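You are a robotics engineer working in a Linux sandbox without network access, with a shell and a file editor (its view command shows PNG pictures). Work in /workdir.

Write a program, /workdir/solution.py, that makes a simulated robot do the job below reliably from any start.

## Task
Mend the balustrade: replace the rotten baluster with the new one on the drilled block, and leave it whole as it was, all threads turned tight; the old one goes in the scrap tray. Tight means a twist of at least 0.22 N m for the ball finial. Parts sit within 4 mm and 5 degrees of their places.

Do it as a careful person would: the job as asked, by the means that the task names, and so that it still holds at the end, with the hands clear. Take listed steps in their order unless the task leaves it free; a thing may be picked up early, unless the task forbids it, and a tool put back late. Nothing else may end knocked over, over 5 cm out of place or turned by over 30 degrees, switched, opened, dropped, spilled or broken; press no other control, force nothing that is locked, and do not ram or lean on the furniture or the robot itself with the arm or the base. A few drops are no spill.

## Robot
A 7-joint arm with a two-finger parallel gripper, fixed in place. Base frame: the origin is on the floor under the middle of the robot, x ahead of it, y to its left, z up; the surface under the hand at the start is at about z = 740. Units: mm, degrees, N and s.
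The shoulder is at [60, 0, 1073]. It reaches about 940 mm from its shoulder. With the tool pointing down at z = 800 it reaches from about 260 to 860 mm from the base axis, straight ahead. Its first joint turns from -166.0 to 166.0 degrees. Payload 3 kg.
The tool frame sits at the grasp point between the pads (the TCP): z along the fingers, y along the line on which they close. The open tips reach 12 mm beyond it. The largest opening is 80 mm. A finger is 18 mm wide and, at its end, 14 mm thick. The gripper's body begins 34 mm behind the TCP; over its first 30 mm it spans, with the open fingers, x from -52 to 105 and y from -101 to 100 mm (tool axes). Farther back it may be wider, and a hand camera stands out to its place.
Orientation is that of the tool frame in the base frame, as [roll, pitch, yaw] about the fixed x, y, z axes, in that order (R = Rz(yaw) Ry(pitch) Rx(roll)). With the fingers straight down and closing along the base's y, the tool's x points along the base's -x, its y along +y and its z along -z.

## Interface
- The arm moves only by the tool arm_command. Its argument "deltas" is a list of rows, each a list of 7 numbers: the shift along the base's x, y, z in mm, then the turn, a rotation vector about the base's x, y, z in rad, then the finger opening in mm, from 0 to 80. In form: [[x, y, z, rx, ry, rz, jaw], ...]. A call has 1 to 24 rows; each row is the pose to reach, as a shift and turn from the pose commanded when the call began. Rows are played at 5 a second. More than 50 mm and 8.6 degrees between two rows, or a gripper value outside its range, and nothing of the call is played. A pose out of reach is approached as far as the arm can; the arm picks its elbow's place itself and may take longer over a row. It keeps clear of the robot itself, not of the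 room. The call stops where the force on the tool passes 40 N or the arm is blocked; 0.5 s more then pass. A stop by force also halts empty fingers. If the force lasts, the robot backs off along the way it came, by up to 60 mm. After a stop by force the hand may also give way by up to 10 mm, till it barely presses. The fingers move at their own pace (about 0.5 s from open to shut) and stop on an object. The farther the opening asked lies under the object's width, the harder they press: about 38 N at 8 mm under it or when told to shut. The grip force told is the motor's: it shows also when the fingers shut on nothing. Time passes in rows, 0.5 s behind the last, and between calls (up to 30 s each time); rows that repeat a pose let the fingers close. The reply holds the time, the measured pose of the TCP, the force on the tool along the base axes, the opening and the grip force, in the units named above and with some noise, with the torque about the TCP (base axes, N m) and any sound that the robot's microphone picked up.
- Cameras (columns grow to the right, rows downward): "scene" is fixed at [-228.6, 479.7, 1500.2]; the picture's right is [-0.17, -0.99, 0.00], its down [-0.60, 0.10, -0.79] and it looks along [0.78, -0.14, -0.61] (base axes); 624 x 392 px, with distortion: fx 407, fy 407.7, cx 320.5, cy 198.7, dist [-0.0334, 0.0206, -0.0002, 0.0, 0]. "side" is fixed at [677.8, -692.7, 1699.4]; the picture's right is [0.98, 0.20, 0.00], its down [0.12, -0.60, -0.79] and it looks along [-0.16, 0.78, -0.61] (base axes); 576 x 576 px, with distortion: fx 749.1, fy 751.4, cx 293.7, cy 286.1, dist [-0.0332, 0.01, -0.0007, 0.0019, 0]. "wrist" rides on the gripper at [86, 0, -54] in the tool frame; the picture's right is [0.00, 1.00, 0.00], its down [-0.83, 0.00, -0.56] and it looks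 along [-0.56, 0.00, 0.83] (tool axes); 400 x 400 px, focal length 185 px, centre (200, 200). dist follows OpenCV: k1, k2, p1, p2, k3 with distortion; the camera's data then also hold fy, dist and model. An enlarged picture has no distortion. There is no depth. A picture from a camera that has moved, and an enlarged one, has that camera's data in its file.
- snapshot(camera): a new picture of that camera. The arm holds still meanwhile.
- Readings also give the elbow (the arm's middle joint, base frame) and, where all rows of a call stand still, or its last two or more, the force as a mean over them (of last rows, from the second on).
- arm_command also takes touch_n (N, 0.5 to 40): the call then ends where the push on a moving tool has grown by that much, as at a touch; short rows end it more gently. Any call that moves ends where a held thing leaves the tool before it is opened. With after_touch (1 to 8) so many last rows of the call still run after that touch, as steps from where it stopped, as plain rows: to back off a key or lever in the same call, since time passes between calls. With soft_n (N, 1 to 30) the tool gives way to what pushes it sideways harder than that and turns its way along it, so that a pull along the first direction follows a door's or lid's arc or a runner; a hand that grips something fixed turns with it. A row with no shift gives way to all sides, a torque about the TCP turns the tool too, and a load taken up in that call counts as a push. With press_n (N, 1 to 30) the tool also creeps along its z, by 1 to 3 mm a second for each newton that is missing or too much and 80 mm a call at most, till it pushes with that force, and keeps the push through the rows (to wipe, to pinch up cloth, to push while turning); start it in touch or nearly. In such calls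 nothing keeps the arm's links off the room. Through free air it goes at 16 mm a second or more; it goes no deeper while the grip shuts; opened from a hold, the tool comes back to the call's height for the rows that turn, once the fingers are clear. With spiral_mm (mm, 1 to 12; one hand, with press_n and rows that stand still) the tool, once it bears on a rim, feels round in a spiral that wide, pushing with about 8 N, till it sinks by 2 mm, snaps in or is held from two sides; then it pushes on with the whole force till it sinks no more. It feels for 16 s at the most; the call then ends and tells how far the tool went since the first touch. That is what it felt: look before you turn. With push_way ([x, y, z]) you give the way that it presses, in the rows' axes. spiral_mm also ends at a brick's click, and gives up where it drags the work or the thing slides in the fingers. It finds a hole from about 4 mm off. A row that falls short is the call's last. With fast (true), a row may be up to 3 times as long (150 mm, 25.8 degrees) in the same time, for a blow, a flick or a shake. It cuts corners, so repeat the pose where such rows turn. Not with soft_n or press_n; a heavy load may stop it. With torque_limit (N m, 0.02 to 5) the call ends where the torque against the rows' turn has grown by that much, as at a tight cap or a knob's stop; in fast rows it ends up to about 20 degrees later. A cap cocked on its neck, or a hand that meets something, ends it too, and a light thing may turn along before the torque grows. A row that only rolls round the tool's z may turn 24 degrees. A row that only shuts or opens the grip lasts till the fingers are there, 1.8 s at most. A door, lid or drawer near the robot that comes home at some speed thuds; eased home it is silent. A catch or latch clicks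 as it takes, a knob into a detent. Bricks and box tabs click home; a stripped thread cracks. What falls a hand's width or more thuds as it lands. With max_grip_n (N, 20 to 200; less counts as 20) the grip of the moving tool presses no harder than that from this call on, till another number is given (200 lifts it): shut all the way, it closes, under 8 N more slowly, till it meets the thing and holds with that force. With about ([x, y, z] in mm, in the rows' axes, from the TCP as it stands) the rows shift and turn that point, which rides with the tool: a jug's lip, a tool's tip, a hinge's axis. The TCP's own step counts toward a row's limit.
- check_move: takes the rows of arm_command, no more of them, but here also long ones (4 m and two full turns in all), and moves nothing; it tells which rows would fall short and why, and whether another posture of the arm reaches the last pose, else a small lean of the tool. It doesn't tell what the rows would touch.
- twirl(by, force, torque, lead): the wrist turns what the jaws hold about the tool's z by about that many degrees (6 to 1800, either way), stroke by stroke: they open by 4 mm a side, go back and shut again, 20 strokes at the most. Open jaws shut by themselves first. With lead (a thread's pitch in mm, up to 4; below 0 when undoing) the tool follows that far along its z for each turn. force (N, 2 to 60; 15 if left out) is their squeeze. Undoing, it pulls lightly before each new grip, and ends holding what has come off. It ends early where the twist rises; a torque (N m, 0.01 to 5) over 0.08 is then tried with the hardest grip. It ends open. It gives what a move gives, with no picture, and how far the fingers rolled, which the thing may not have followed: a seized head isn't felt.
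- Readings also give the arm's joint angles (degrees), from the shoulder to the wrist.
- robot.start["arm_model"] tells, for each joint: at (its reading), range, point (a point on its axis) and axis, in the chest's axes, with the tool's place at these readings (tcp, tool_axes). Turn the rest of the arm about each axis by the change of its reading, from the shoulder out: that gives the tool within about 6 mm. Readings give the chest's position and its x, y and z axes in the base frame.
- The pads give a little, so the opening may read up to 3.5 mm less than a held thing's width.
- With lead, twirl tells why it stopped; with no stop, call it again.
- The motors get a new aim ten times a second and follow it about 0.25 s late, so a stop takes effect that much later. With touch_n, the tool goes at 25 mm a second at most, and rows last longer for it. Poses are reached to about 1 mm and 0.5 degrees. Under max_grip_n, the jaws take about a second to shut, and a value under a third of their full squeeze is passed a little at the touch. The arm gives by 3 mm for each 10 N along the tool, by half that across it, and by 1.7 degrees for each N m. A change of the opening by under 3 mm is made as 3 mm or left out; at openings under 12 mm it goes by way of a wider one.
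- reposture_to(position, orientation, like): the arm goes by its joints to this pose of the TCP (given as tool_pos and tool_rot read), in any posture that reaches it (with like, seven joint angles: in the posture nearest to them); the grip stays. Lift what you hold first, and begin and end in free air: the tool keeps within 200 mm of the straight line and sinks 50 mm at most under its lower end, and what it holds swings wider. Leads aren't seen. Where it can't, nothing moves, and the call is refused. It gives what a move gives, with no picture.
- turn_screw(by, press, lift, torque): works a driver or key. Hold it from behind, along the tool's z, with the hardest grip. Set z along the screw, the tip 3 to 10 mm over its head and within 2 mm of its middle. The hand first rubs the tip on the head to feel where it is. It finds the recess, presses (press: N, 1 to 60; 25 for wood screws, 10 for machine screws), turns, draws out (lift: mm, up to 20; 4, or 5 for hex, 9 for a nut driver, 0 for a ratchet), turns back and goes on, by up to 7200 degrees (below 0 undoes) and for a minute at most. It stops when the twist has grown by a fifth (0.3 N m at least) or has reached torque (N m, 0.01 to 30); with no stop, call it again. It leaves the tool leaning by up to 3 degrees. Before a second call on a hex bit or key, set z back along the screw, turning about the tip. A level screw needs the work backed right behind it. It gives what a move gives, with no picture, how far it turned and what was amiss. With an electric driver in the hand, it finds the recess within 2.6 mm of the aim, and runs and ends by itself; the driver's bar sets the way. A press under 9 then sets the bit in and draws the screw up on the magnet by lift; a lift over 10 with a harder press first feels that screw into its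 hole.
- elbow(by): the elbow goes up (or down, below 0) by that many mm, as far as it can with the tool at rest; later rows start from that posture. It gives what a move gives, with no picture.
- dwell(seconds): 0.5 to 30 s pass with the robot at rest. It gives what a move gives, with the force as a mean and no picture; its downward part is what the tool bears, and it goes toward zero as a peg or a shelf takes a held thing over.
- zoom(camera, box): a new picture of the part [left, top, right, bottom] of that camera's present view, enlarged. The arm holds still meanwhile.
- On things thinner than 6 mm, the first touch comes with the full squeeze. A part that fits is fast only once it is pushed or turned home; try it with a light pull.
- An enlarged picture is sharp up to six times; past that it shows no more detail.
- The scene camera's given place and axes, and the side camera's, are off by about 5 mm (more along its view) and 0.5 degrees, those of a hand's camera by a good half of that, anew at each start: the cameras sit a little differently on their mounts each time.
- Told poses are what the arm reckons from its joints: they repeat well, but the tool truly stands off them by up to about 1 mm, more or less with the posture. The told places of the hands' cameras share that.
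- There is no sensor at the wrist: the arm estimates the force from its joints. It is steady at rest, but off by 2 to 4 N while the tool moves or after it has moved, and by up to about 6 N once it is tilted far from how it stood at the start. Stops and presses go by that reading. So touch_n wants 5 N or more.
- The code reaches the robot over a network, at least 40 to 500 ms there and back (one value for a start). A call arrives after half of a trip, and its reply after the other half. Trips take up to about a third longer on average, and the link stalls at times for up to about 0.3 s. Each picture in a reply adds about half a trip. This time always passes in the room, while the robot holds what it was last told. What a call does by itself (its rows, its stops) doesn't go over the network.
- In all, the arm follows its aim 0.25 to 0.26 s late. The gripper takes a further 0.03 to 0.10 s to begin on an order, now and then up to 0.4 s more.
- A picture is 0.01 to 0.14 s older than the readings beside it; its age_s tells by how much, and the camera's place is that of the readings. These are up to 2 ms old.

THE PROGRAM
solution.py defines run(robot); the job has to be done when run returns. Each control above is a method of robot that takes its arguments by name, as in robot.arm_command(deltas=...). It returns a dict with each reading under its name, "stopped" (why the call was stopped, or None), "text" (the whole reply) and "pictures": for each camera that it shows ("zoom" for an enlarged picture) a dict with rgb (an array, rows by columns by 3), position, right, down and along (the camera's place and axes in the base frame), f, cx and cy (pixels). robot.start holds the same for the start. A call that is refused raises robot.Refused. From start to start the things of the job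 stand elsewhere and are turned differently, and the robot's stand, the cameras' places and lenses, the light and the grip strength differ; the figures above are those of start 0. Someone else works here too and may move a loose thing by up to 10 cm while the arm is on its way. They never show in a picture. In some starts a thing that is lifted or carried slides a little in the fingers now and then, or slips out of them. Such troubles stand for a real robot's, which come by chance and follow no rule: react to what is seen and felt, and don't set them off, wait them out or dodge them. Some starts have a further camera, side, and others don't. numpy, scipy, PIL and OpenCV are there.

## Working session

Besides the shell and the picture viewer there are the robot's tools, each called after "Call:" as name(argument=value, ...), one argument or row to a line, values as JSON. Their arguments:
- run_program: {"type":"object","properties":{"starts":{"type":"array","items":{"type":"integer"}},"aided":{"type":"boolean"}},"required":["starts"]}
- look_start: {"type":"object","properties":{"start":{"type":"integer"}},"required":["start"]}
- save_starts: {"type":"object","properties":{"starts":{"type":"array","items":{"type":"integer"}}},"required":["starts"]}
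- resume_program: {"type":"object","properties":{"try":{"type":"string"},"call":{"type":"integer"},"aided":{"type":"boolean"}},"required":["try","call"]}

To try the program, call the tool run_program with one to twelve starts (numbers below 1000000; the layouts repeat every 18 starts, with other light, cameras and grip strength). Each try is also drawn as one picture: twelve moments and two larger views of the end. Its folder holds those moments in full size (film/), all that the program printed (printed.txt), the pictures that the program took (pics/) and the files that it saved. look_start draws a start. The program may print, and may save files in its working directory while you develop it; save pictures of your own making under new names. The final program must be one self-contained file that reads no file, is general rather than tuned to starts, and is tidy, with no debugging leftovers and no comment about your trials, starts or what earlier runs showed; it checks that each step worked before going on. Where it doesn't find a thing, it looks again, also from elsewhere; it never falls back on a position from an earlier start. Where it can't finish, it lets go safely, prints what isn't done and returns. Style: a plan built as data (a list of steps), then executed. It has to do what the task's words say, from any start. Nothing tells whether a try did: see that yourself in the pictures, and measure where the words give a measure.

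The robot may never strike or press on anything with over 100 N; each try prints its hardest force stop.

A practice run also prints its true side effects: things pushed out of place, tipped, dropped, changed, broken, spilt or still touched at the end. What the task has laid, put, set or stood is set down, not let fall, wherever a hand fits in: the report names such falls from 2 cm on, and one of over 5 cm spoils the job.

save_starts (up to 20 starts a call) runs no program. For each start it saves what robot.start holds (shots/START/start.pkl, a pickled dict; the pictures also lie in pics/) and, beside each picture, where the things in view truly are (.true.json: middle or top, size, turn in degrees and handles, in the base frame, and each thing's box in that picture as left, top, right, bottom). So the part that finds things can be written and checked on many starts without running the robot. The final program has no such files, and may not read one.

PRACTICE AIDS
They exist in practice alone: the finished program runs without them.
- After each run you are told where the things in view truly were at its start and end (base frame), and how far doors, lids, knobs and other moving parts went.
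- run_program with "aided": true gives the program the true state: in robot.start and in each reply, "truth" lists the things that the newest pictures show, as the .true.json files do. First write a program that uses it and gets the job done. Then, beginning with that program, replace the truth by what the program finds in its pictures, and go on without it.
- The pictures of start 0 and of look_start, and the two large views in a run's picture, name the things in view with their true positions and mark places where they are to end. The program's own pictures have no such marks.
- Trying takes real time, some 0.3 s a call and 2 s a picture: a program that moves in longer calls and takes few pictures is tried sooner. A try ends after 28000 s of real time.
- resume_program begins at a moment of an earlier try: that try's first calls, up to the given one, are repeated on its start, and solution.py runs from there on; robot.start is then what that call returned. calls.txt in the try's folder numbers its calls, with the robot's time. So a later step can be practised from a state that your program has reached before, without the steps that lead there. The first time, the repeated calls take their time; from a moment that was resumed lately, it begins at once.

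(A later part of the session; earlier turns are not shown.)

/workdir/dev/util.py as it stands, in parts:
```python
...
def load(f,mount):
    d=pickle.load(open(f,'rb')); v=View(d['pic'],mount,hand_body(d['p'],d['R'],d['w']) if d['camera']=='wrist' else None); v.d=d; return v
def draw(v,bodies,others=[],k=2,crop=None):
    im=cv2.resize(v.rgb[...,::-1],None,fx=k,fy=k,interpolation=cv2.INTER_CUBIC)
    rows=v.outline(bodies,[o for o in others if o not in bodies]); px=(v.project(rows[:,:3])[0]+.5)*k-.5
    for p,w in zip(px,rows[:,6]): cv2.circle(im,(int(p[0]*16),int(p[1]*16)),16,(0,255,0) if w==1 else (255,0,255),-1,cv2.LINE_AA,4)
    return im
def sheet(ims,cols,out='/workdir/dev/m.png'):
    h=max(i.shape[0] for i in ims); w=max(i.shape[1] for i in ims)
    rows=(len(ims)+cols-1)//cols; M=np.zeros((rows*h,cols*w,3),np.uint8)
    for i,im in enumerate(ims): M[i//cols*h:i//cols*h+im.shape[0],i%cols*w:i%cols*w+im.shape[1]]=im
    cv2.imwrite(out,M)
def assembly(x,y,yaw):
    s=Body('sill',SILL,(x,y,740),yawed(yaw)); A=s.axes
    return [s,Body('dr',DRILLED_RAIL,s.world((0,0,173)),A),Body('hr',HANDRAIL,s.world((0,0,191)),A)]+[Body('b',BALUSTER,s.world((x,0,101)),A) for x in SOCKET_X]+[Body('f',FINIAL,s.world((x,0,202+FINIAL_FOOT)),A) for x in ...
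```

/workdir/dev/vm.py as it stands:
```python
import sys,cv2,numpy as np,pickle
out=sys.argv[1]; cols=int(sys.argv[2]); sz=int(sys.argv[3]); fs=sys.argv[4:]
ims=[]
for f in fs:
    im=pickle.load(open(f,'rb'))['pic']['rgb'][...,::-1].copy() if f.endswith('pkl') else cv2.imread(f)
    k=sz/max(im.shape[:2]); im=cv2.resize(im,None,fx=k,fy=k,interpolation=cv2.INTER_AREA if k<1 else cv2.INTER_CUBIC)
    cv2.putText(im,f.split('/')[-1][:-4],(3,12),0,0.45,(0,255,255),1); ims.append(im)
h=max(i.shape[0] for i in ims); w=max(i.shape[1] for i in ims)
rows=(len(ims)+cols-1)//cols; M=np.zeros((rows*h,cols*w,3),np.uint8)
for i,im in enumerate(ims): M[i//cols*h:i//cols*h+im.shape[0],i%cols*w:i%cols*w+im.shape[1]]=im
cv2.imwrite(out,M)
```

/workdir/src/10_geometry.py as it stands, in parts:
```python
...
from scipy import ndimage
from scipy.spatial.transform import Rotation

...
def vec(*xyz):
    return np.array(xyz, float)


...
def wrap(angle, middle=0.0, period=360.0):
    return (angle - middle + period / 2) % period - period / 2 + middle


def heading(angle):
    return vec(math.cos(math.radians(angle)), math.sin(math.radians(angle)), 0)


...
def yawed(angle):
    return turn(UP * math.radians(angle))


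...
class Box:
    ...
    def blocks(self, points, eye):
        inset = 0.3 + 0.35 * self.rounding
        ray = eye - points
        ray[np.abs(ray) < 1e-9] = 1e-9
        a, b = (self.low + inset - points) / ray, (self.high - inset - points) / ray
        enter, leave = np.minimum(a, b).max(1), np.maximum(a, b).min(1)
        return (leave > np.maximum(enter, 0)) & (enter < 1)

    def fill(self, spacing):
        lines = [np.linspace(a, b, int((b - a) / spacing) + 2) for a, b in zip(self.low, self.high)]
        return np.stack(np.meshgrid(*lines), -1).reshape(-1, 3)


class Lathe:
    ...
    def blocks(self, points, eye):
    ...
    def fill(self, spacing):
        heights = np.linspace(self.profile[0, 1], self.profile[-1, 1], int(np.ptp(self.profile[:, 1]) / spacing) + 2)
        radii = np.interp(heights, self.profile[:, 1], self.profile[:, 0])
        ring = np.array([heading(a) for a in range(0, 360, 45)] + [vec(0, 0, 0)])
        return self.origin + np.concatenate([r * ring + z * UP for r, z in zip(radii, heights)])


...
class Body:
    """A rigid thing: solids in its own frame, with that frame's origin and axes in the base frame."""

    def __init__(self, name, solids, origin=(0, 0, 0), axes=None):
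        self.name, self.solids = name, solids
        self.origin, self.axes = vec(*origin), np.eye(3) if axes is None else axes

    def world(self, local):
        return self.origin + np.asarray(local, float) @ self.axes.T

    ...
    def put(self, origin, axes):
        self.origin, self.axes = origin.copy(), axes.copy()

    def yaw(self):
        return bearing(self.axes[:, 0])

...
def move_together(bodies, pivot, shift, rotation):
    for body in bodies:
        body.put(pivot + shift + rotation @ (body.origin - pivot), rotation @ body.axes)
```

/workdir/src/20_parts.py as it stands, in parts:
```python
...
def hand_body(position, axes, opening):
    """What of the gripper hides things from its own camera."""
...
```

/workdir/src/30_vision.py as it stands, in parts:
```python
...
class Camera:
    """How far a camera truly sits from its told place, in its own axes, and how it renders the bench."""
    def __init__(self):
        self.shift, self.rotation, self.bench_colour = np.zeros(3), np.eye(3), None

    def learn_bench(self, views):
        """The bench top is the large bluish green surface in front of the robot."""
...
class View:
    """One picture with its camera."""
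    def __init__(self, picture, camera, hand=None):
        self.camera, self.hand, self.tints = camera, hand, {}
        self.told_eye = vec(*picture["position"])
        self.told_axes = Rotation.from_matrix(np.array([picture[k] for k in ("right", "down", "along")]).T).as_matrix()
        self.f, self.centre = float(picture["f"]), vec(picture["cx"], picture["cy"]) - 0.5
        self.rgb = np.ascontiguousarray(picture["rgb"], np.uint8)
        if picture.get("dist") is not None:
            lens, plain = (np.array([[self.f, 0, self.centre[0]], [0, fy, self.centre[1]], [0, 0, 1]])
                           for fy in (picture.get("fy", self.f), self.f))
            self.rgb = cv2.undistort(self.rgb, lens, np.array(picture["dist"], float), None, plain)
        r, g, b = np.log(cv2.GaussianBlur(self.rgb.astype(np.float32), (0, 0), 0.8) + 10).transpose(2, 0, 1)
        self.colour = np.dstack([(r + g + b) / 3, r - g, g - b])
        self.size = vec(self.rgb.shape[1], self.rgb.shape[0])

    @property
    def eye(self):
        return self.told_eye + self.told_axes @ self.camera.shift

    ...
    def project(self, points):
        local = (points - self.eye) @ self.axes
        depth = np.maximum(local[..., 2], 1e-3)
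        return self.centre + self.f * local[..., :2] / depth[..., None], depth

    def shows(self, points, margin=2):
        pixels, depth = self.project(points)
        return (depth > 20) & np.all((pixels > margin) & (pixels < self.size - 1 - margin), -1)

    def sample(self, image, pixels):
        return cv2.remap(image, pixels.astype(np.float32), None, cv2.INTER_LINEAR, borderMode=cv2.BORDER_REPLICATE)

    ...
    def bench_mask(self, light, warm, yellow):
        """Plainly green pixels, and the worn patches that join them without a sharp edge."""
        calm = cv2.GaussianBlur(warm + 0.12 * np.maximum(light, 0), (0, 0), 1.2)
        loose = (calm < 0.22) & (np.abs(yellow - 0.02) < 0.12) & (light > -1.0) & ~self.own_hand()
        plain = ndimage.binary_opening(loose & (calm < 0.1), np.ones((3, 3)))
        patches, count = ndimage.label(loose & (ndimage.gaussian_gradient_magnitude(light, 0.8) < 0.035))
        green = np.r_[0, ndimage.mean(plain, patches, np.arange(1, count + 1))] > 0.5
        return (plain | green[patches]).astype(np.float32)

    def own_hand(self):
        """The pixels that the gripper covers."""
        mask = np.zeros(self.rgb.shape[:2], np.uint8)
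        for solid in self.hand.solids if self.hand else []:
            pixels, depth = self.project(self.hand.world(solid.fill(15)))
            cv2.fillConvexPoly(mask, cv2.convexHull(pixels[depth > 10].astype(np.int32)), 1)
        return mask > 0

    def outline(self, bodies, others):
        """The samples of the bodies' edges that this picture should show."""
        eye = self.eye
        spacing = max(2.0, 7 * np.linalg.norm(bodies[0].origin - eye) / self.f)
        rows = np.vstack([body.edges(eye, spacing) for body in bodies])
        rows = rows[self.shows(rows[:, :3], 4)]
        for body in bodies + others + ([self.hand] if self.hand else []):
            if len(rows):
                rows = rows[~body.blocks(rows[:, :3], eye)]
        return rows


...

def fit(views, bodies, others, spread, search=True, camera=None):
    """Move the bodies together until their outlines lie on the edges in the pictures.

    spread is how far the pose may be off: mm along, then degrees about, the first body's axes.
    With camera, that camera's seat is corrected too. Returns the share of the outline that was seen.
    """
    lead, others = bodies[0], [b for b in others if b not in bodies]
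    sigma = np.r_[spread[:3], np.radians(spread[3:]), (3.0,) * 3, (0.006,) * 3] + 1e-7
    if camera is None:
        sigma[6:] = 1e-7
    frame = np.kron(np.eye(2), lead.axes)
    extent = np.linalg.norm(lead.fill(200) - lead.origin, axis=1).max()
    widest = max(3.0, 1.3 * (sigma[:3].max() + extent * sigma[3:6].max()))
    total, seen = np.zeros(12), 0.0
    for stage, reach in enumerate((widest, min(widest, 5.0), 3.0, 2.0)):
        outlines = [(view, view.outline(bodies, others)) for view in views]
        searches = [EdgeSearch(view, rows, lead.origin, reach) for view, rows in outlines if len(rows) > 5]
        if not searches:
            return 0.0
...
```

View /workdir/dev/m.png

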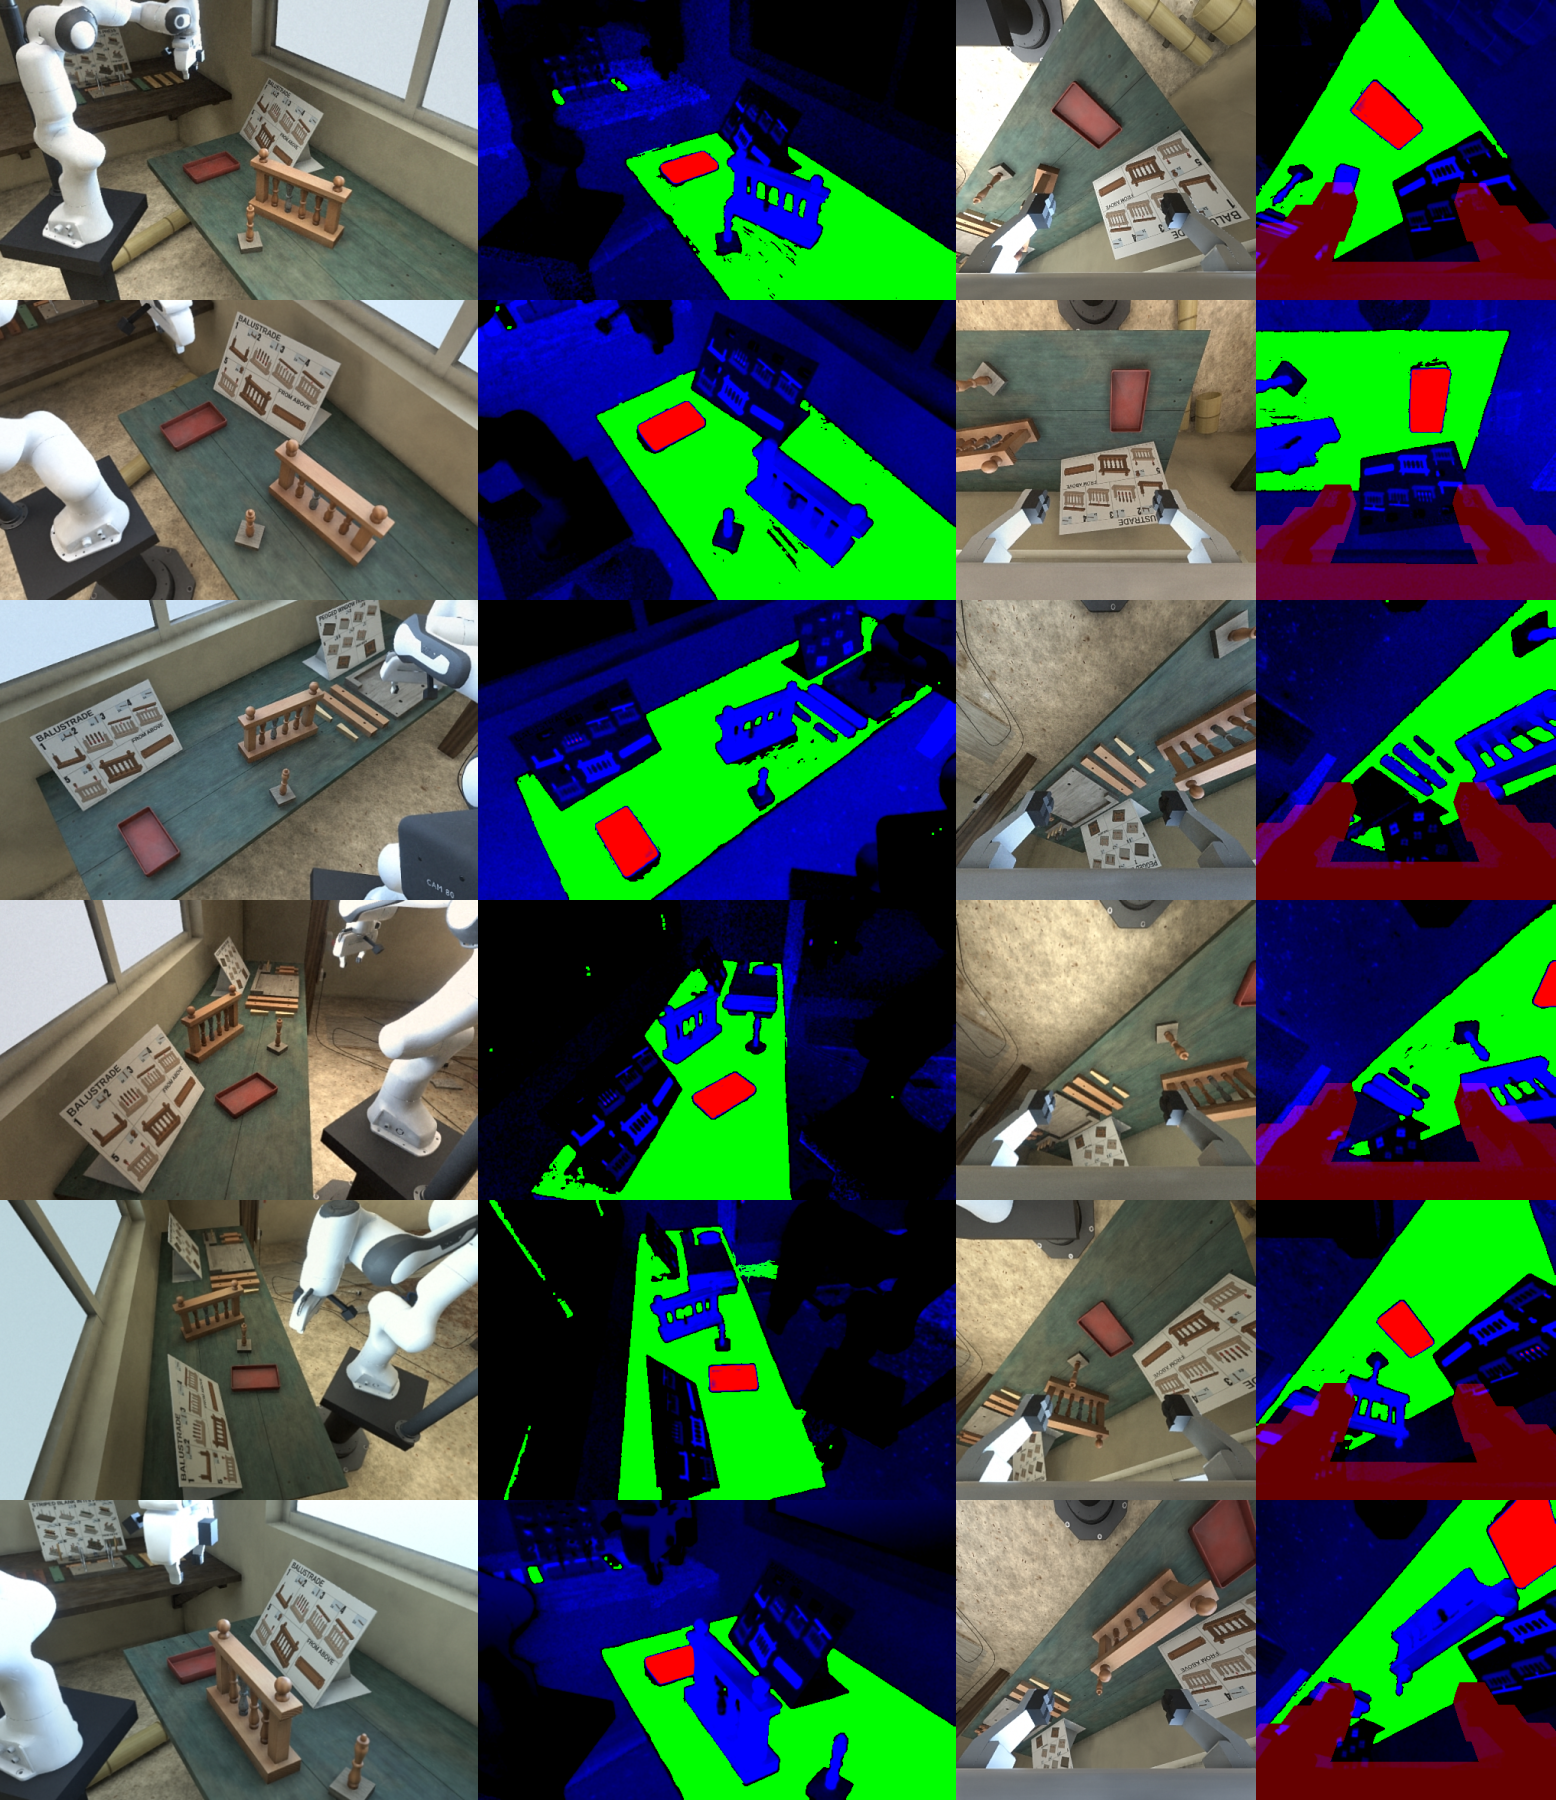

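```bash
cd /workdir; sed -i 's/        return (plain | green\[patches\]).astype(np.float32)/        return cv2.morphologyEx((plain | green[patches]).astype(np.float32), cv2.MORPH_CLOSE, np.ones((3, 3)))/' src/30_vision.py
sed -i 's/^from scipy.spatial.transform import Rotation/from scipy.spatial import cKDTree\nfrom scipy.spatial.transform import Rotation/' src/10_geometry.py
python3 - <<'E'
s=open('/workdir/src/10_geometry.py').read()
s=s.replace('''    def __init__(self, name, solids, origin=(0, 0, 0), axes=None):
        self.name, self.solids = name, solids
''','''    def __init__(self, name, solids, origin=(0, 0, 0), axes=None, tint="wood"):
        self.name, self.solids, self.tint = name, solids, tint
''')
open('/workdir/src/10_geometry.py','w').write(s)
s=open('/workdir/src/30_vision.py').read()
s=s.replace('''        self.size = vec(self.rgb.shape[1], self.rgb.shape[0])
''','''        self.size = vec(self.rgb.shape[1], self.rgb.shape[0])
        self.clear = self.clear_of_hand()
''')
s=s.replace("& ~self.own_hand()","& (self.clear > 0)")
a=s.index("    def own_hand"); b=s.index("    def outline(self")
s=s[:a]+'''    def clear_of_hand(self):
        """1 where the picture shows the room, 0 where the gripper covers it."""
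        mask = np.ones(self.rgb.shape[:2], np.float32)
        for solid in self.hand.solids if self.hand else []:
            pixels, depth = self.project(self.hand.world(solid.fill(15)))
            cv2.fillConvexPoly(mask, cv2.convexHull(pixels[depth > 10].astype(np.int32)), 0)
        return mask

    def tint_at(self, name, points):
        """A tint at a grid of points, and where the picture shows them."""
        pixels = self.project(points)[0]
        seen = self.shows(points) * self.sample(self.clear, pixels)
        return self.sample(self.tint(name), pixels) * seen, seen

'''+s[b:]
open('/workdir/src/30_vision.py','w').write(s)
E
cat > src/40_search.py <<'E'
def level_grid(middle, reach, cell, z):
    """Points at height z on a square grid about middle; the first index runs along x."""
    steps = np.arange(-round(reach / cell), round(reach / cell) + 1) * cell
    x, y = np.meshgrid(middle[0] + steps, middle[1] + steps, indexing="ij")
    return np.dstack([x, y, np.full_like(x, z)])


def likely_places(views, bodies, reach, turns, count):
    """Shifts and turns on the level that put the bodies on their tint, and their surroundings off it."""
    lead, random, cell = bodies[0], np.random.default_rng(0), 5.0 if reach > 200 else 3.0
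    inside = np.vstack([body.fill(7) for body in bodies if body.tint == lead.tint]) - lead.origin
    around = inside[random.integers(len(inside), size=2000)] + [15 * heading(a) for a in random.uniform(0, 360, 2000)]
    around = around[cKDTree(inside).query(around)[0] > 11][:80]
    points = np.vstack([inside[random.integers(len(inside), size=120)], around])
    weights = np.r_[np.full(120, 1 / 120), np.full(len(around), -0.7 / len(around))]
    heights = np.round((lead.origin[2] + points[:, 2]) / 8) * 8
    rim, half = int(np.hypot(points[:, 0], points[:, 1]).max() / cell) + 2, round(reach / cell)
    levels = {}
    for z in set(heights):
        grid = level_grid(lead.origin, (half + rim) * cell, cell, z)
        tint, seen = np.sum([view.tint_at(lead.tint, grid) for view in views], axis=0)
        levels[z] = ((tint + 0.06) / (seen + 0.3)).astype(np.float32)
    scores = np.zeros((len(turns), 2 * half + 1, 2 * half + 1), np.float32)
    for score, angle in zip(scores, turns):
        corners = np.rint(points @ yawed(angle).T / cell).astype(int) + rim
        for (i, j, _), z, weight in zip(corners, heights, weights):
            score += np.float32(weight) * levels[z][i:i + 2 * half + 1, j:j + 2 * half + 1]
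    places, apart = [], round(20 / cell)
    for _ in range(count):
        k, i, j = np.unravel_index(np.argmax(scores), scores.shape)
        places.append((float(scores[k, i, j]), vec(i - half, j - half, 0) * cell, turns[k]))
        scores[max(k - 2, 0):k + 3, max(i - apart, 0):i + apart + 1, max(j - apart, 0):j + apart + 1] = -1
    return [place for place in places if place[0] > max(0.15, 0.6 * places[0][0])]


def tint_share(views, body, others, name):
    """How much of what the pictures show of a body has this tint."""
    points = body.fill(6)
    points = points[::1 + len(points) // 400]
    points = points + 0.15 * (np.median(points, axis=0) - points)
    total = np.array([0.0, 1.0])
    for view in views:
        shown = points[~np.any([o.blocks(points, view.eye) for o in others] + [np.zeros(len(points))], axis=0)]
        if len(shown):
            total += np.sum(view.tint_at(name, shown[None]), axis=(1, 2))
    return total[0] / total[1]


def search(views, bodies, others, reach, turns, count=5):
    """Put the bodies where they match the pictures best. Returns the share of their outline seen there."""
    start = [body.pose() for body in bodies]
    best = (0.0, 0.0, start)
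    for score, shift, angle in likely_places(views, bodies, reach, turns, count):
        move_together(bodies, start[0][0], shift, yawed(angle))
        seen = fit(views, bodies, others, (8, 8, 0, 0, 0, 6 if len(turns) > 1 else 0), upright=True)
        best = max(best, (seen + score, seen, [body.pose() for body in bodies]), key=lambda b: b[0])
        for body, pose in zip(bodies, start):
            body.put(*pose)
    for body, pose in zip(bodies, best[2]):
        body.put(*pose)
    return best[1]
E
python3 - <<'E'
s=open('/workdir/src/30_vision.py').read()
s=s.replace("search=True, camera=None):","search=True, camera=None, upright=False):")
s=s.replace("frame = np.kron(np.eye(2), lead.axes)","frame = np.kron(np.eye(2), np.eye(3) if upright else lead.axes)")
open('/workdir/src/30_vision.py','w').write(s)
E
cat > dev/s1.py <<'E'
exec(open('/workdir/dev/util.py').read())
import time
for s in range(18):
    st=pickle.load(open(f'shots/{s}/start.pkl','rb')); vs=[]
    for cam in sys.argv[1].split(','):
        c=Camera(); v=View(st['pictures'][cam],c,hand_body(vec(*st['tool_pos']),Rotation.from_euler('xyz',st['tool_rot'],degrees=True).as_matrix(),80) if cam=='wrist' else None); c.learn_bench([v]); vs.append(v)
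    T=json.load(open(f'shots/{s}/pics/000_scene.true.json'))['things']
    t0=time.time()
    A=assembly(250,0,0); tr=[t for t in T if t['name']=='balustrade sill'][0]
    p=likely_places(vs,A,800,np.arange(0,180,7.5),3); a=search(vs,A,[],800,np.arange(0,180,7.5))
    o='%2d'%s+' bal %.2f %s %s %.1f |'%(a,np.round([q[0] for q in p],2),np.round(A[0].origin[:2]-tr['centre'][:2]),wrap(A[0].yaw()-tr['yaw'],0,180))
    B=[Body('t',TRAY,(250,0,740),tint='red')]; tr=[t for t in T if t['name']=='scrap tray']
    a=search(vs,B,A,800,np.arange(0,180,7.5))
    if tr: tr=tr[0]; o+=' tray %.2f %s %.1f |'%(a,np.round(B[0].origin[:2]-tr['top'][:2]),wrap(B[0].yaw()-tr['yaw'],0,180))
    C=[Body('n',BALUSTER,(250,0,829))]; tr=[t for t in T if t['name']=='baluster' and t['centre'][2]<835][0]
    p=likely_places(vs,C,800,[0],4); a=search(vs,C,A+B,800,[0],8)
    o+=' new %.2f %s %s'%(a,np.round([q[0] for q in p],2),np.round(C[0].origin[:2]-tr['centre'][:2]))
    print(o,'%.1fs'%(time.time()-t0))
E
python3 dev/s1.py scene,wrist
```

```text
 0 bal 0.70 [0.46 0.4  0.4 ] [ 1. -0.] 0.3 | tray 0.52 [-1.  1.] 0.0 | new 0.80 [0.52 0.4  0.39 0.38] [ 2. -0.] 4.2s
 1 bal 0.71 [0.47 0.43 0.41] [3. 4.] 0.5 | tray 0.55 [-1.  4.] 0.2 | new 0.80 [0.53 0.41 0.4  0.4 ] [302. 142.] 4.2s
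 2 bal 0.83 [0.41 0.4  0.39] [-13.  10.] 0.3 | tray 0.42 [-8.  7.] -0.4 | new 0.85 [0.46 0.41 0.4  0.39] [190. 134.] 3.8s
 3 bal 0.74 [0.39 0.36 0.35] [  4. -14.] -0.5 | tray 0.56 [  4. -11.] -1.6 | new 0.84 [0.48 0.4  0.39 0.39] [  4. -14.] 3.6s
 4 bal 0.66 [0.41 0.37 0.36] [ 6. -5.] 0.1 | tray 0.59 [ 2. -3.] -0.6 | new 0.61 [0.57 0.41 0.37 0.35] [ 4. -4.] 4.1s
 5 bal 0.59 [0.42 0.38 0.38] [-2.  6.] -0.1 | tray 0.77 [-0.  4.] -0.5 | new 0.54 [0.56 0.4  0.36 0.35] [-2.  5.] 4.0s
 6 bal 0.51 [0.43 0.38 0.37] [ 1. 18.] -0.5 | tray 0.29 [-12.  19.] -18.2 | new 0.78 [0.54 0.4  0.4  0.4 ] [116. 249.] 4.2s
 7 bal 0.60 [0.44 0.39 0.38] [-18.  20.] 0.6 | tray 0.49 [-14.  16.] -1.9 | new 0.60 [0.51 0.41 0.4  0.4 ] [267. 204.] 4.5s
 8 bal 0.65 [0.47 0.4  0.39] [3. 5.] -1.2 | tray 0.48 [3. 2.] 0.4 | new 0.82 [0.53 0.41 0.4  0.39] [201. 272.] 5.6s
 9 bal 0.71 [0.44 0.38 0.36] [3. 4.] 0.5 | tray 0.66 [3. 3.] -0.4 | new 0.63 [0.51 0.41 0.41 0.38] [1. 4.] 5.3s
10 bal 0.61 [0.41 0.41 0.39] [0. 0.] -0.0 | tray 0.50 [-19.   7.] -8.7 | new 0.79 [0.49 0.4  0.39 0.38] [219. 320.] 5.1s
11 bal 0.59 [0.41 0.38 0.35] [-19.  -9.] -0.4 | tray 0.41 [-17. -12.] 0.1 | new 0.65 [0.5  0.4  0.39 0.38] [124. 224.] 4.6s
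12 bal 0.58 [0.45 0.37 0.36] [-1.  2.] 0.1 | tray 0.48 [-3.  4.] 0.3 | new 0.67 [0.41 0.4  0.39 0.39] [-140.   91.] 4.1s
13 bal 0.56 [0.47 0.39 0.38] [-11.   1.] -0.4 | tray 0.50 [-3.  2.] -1.3 | new 0.64 [0.42 0.41 0.4  0.39] [-7. -1.] 4.1s
14 bal 0.60 [0.43 0.42 0.39] [-3. -1.] 0.2 | new 0.62 [0.5  0.42 0.41 0.4 ] [-4. -0.] 3.4s
15 bal 0.82 [0.47 0.38 0.38] [0. 2.] 0.1 | tray 0.54 [-2.  3.] -0.6 | new 0.82 [0.54 0.38 0.38 0.37] [2. 1.] 3.2s
16 bal 0.63 [0.42 0.35 0.35] [  3. -10.] 0.2 | tray 0.49 [-1. -4.] -0.7 | new 0.56 [0.38 0.38 0.38 0.38] [-133.  217.] 3.3s
17 bal 0.56 [0.42 0.38 0.36] [-2.  3.] 0.2 | tray 0.47 [-4.  0.] -2.1 | new 0.60 [0.51 0.4  0.4  0.38] [-1. -0.] 3.6s
```

```bash
cd /workdir; ls runs/009_start7/*.pkl runs/010_start7/*.pkl runs/011_start7/*.pkl runs/012_start7/*.pkl; python3 dev/vm.py dev/m.png 4 480 runs/010_start7/v*.pkl
```

```text
runs/009_start7/v000_rail.pkl
runs/009_start7/v001_rail.pkl
runs/009_start7/v002_rail.pkl
runs/009_start7/v003_rail.pkl
runs/009_start7/v004_held.pkl
runs/009_start7/v005_held.pkl
runs/009_start7/v006_held.pkl
runs/009_start7/v007_laid.pkl
runs/009_start7/v008_rail.pkl
runs/009_start7/v009_rail.pkl
runs/009_start7/v010_rail.pkl
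runs/009_start7/v011_rail.pkl
runs/009_start7/v012_held.pkl
runs/009_start7/v013_held.pkl
runs/009_start7/v014_held.pkl
runs/009_start7/v015_laid.pkl
runs/009_start7/v016_open.pkl
runs/009_start7/v017_open.pkl
runs/009_start7/v018_open.pkl
runs/009_start7/v019_open.pkl
runs/009_start7/v020_rot.pkl
runs/009_start7/v021_rot.pkl
runs/009_start7/v022_rot.pkl
runs/009_start7/v023_rot.pkl
runs/010_start7/v000_tray.pkl
runs/010_start7/v001_piv.pkl
runs/010_start7/v002_piv.pkl
runs/010_start7/v003_piv.pkl
runs/010_start7/v004_tray.pkl
runs/010_start7/v005_new.pkl
runs/010_start7/v006_new.pkl
runs/010_start7/v007_ins.pkl
runs/010_start7/v008_ins.pkl
runs/010_start7/v009_held.pkl
runs/011_start7/v000_s.pkl
runs/011_start7/v001_s.pkl
runs/011_start7/v002_s.pkl
runs/011_start7/v003_s.pkl
runs/011_start7/v004_s.pkl
runs/011_start7/v005_s.pkl
runs/011_start7/v006_s.pkl
runs/011_start7/v007_s.pkl
runs/011_start7/v008_s.pkl
runs/011_start7/v009_s.pkl
runs/011_start7/v010_s.pklls: cannot access 'runs/012_start7/*.pkl': No such file or directory
```

View /workdir/dev/m.png

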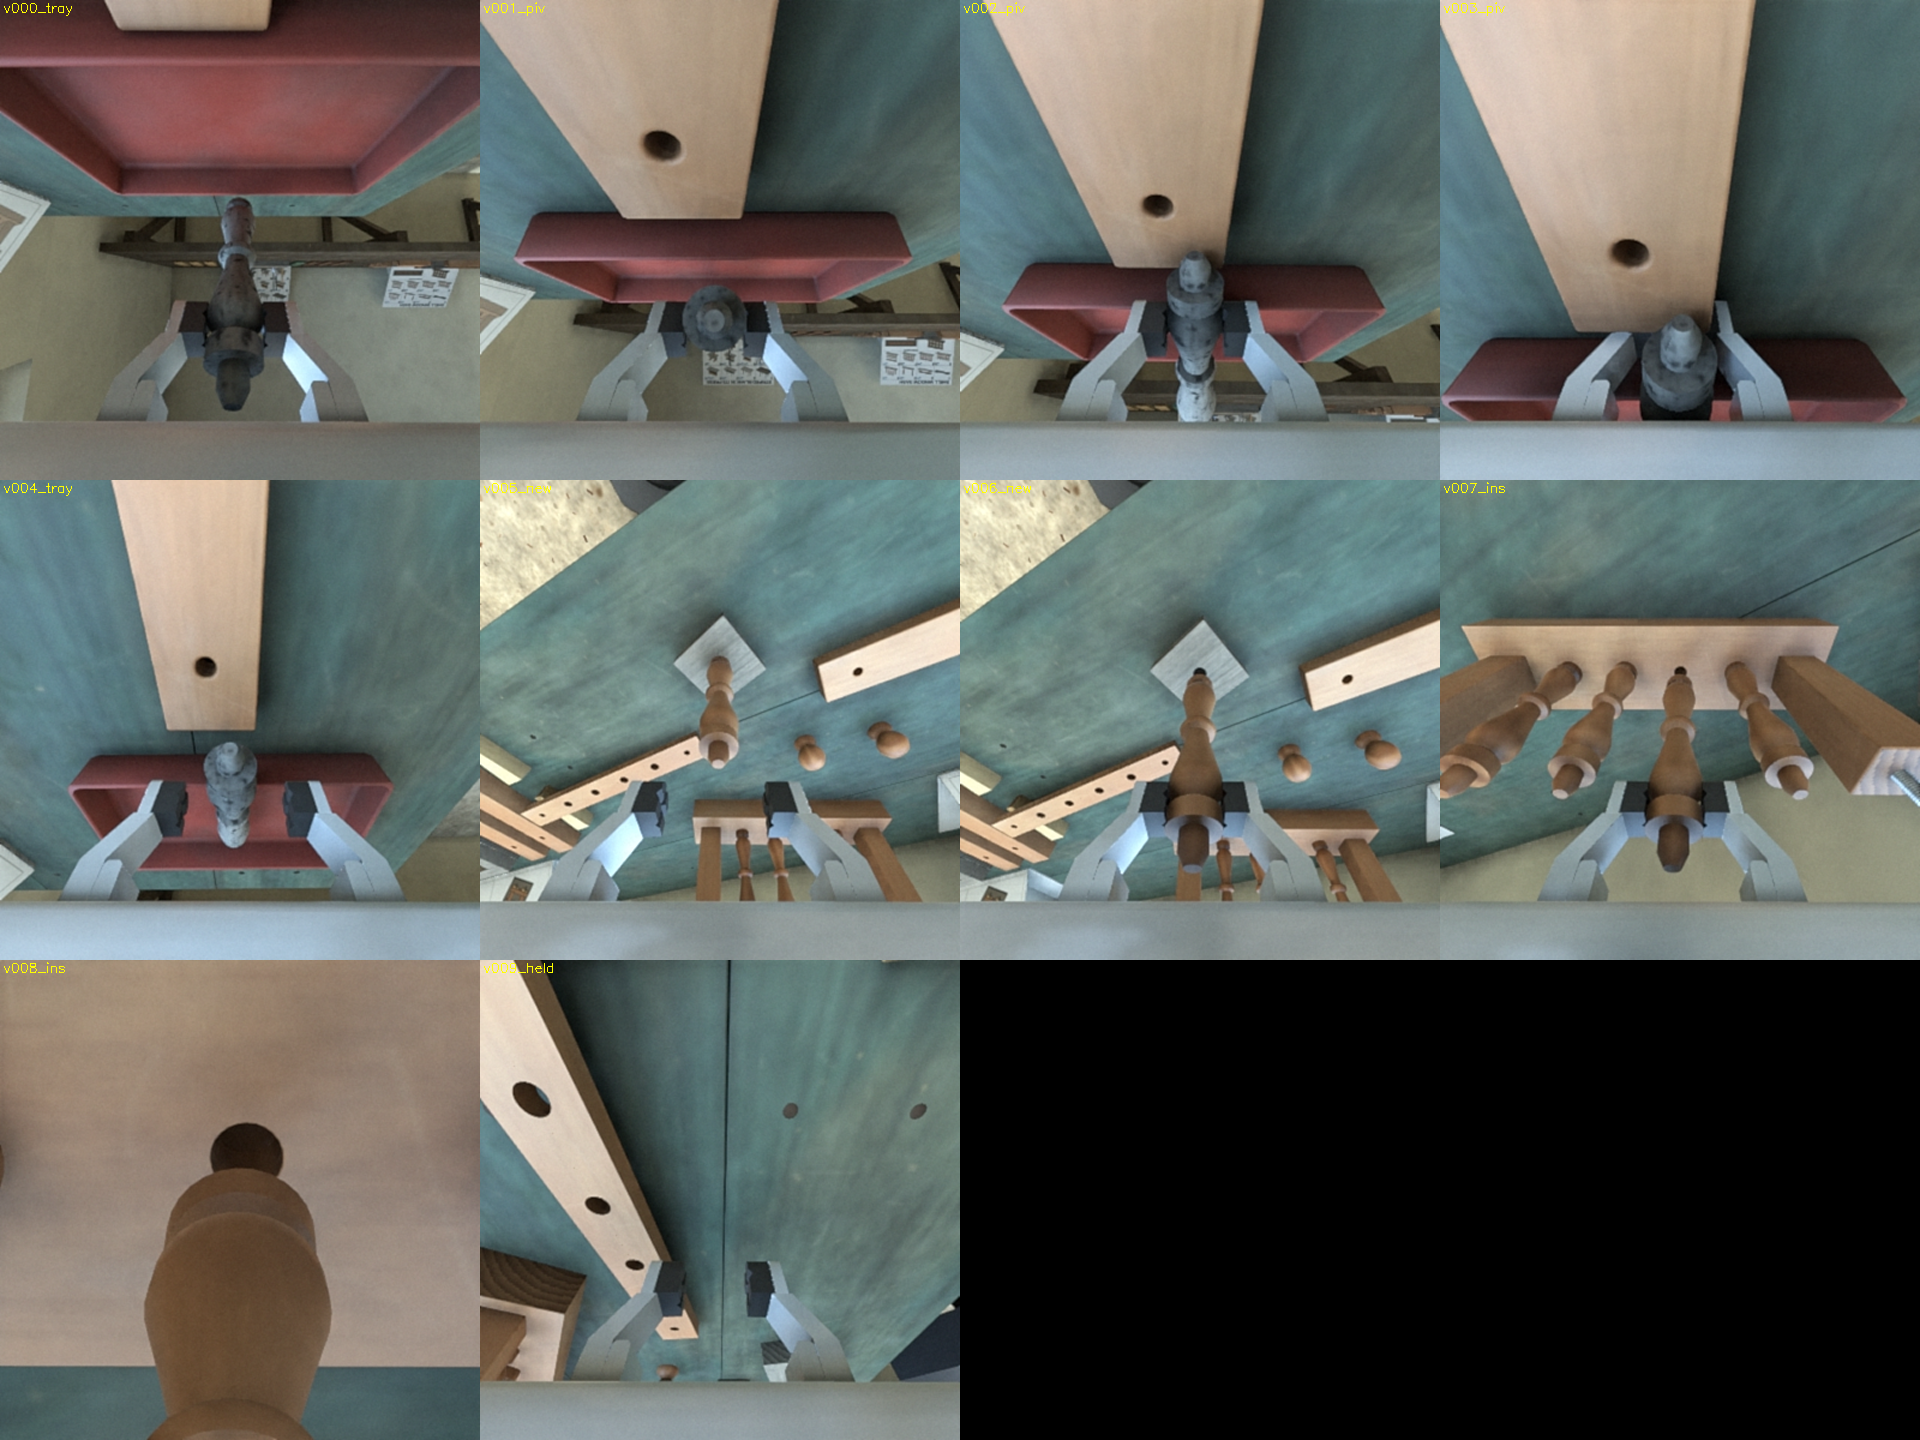

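```bash
cd /workdir; cat > dev/t1.py <<'E'
exec(open('/workdir/dev/util.py').read())
ims=[]
TR=[Box((-60,-105,0),(60,105,30),1.5)]
for s in (2,4,13):
    st=pickle.load(open(f'shots/{s}/start.pkl','rb')); c=Camera()
    v=View(st['pictures']['wrist'],c); tr=[t for t in json.load(open(f'shots/{s}/pics/000_wrist.true.json'))['things'] if t['name']=='scrap tray'][0]
    b=Body('t',TR,tr['top'][:2]+[740],yawed(tr['yaw'])); print(fit([v],[b],[],(8,8,0,0,0,3)),b.origin-tr['top'])
    im=draw(v,[b],k=5); p=(v.project(b.origin)[0]*5).astype(int); ims.append(im[max(p[1]-300,0):p[1]+300,max(p[0]-300,0):p[0]+300])
c=Camera()
for f in ('v004_tray','v001_piv','v000_tray'):
    v=load(f'runs/010_start7/{f}.pkl',c); tr=[t for t in v.d['truth'] if t['name']=='scrap tray'][0]
    b=Body('t',TR,tr['top'][:2]+[740],yawed(tr['yaw'])); print(fit([v],[b],[],(8,8,0,0,0,3)),b.origin-tr['top']); ims.append(draw(v,[b],k=1.5))
for f in ('v009_rail','v010_rail','v012_held'):
    v=load(f'runs/009_start7/{f}.pkl',c); tr=[t for t in v.d['truth'] if t['name']=='drilled rail'][0]
    b=Body('t',DRILLED_RAIL,tr['centre'],yawed(tr['yaw'])); print(fit([v],[b],[],(4,4,3,0,0,2)),b.origin-tr['centre']); ims.append(draw(v,[b],k=1.5))
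sheet(ims,3)
E
python3 dev/t1.py
```

```text
0.5223880597014925 [ 1.43 -1.7  -4.  ]
0.734375 [ 0.43 -4.81 -4.  ]
0.7438016528925621 [-3.24  0.83 -4.  ]
0.5592417061611376 [-3.18 -3.   -4.  ]
0.45631067961165045 [-7.17  1.9  -4.  ]
0.5493562231759658 [-2.77 -2.83 -4.  ]
0.9672131147540983 [ 1.99  0.29 -1.31]
0.9517241379310345 [ 2.38 -0.85 -1.52]
0.861271676300578 [ 1.46  0.3  -1.43]
```

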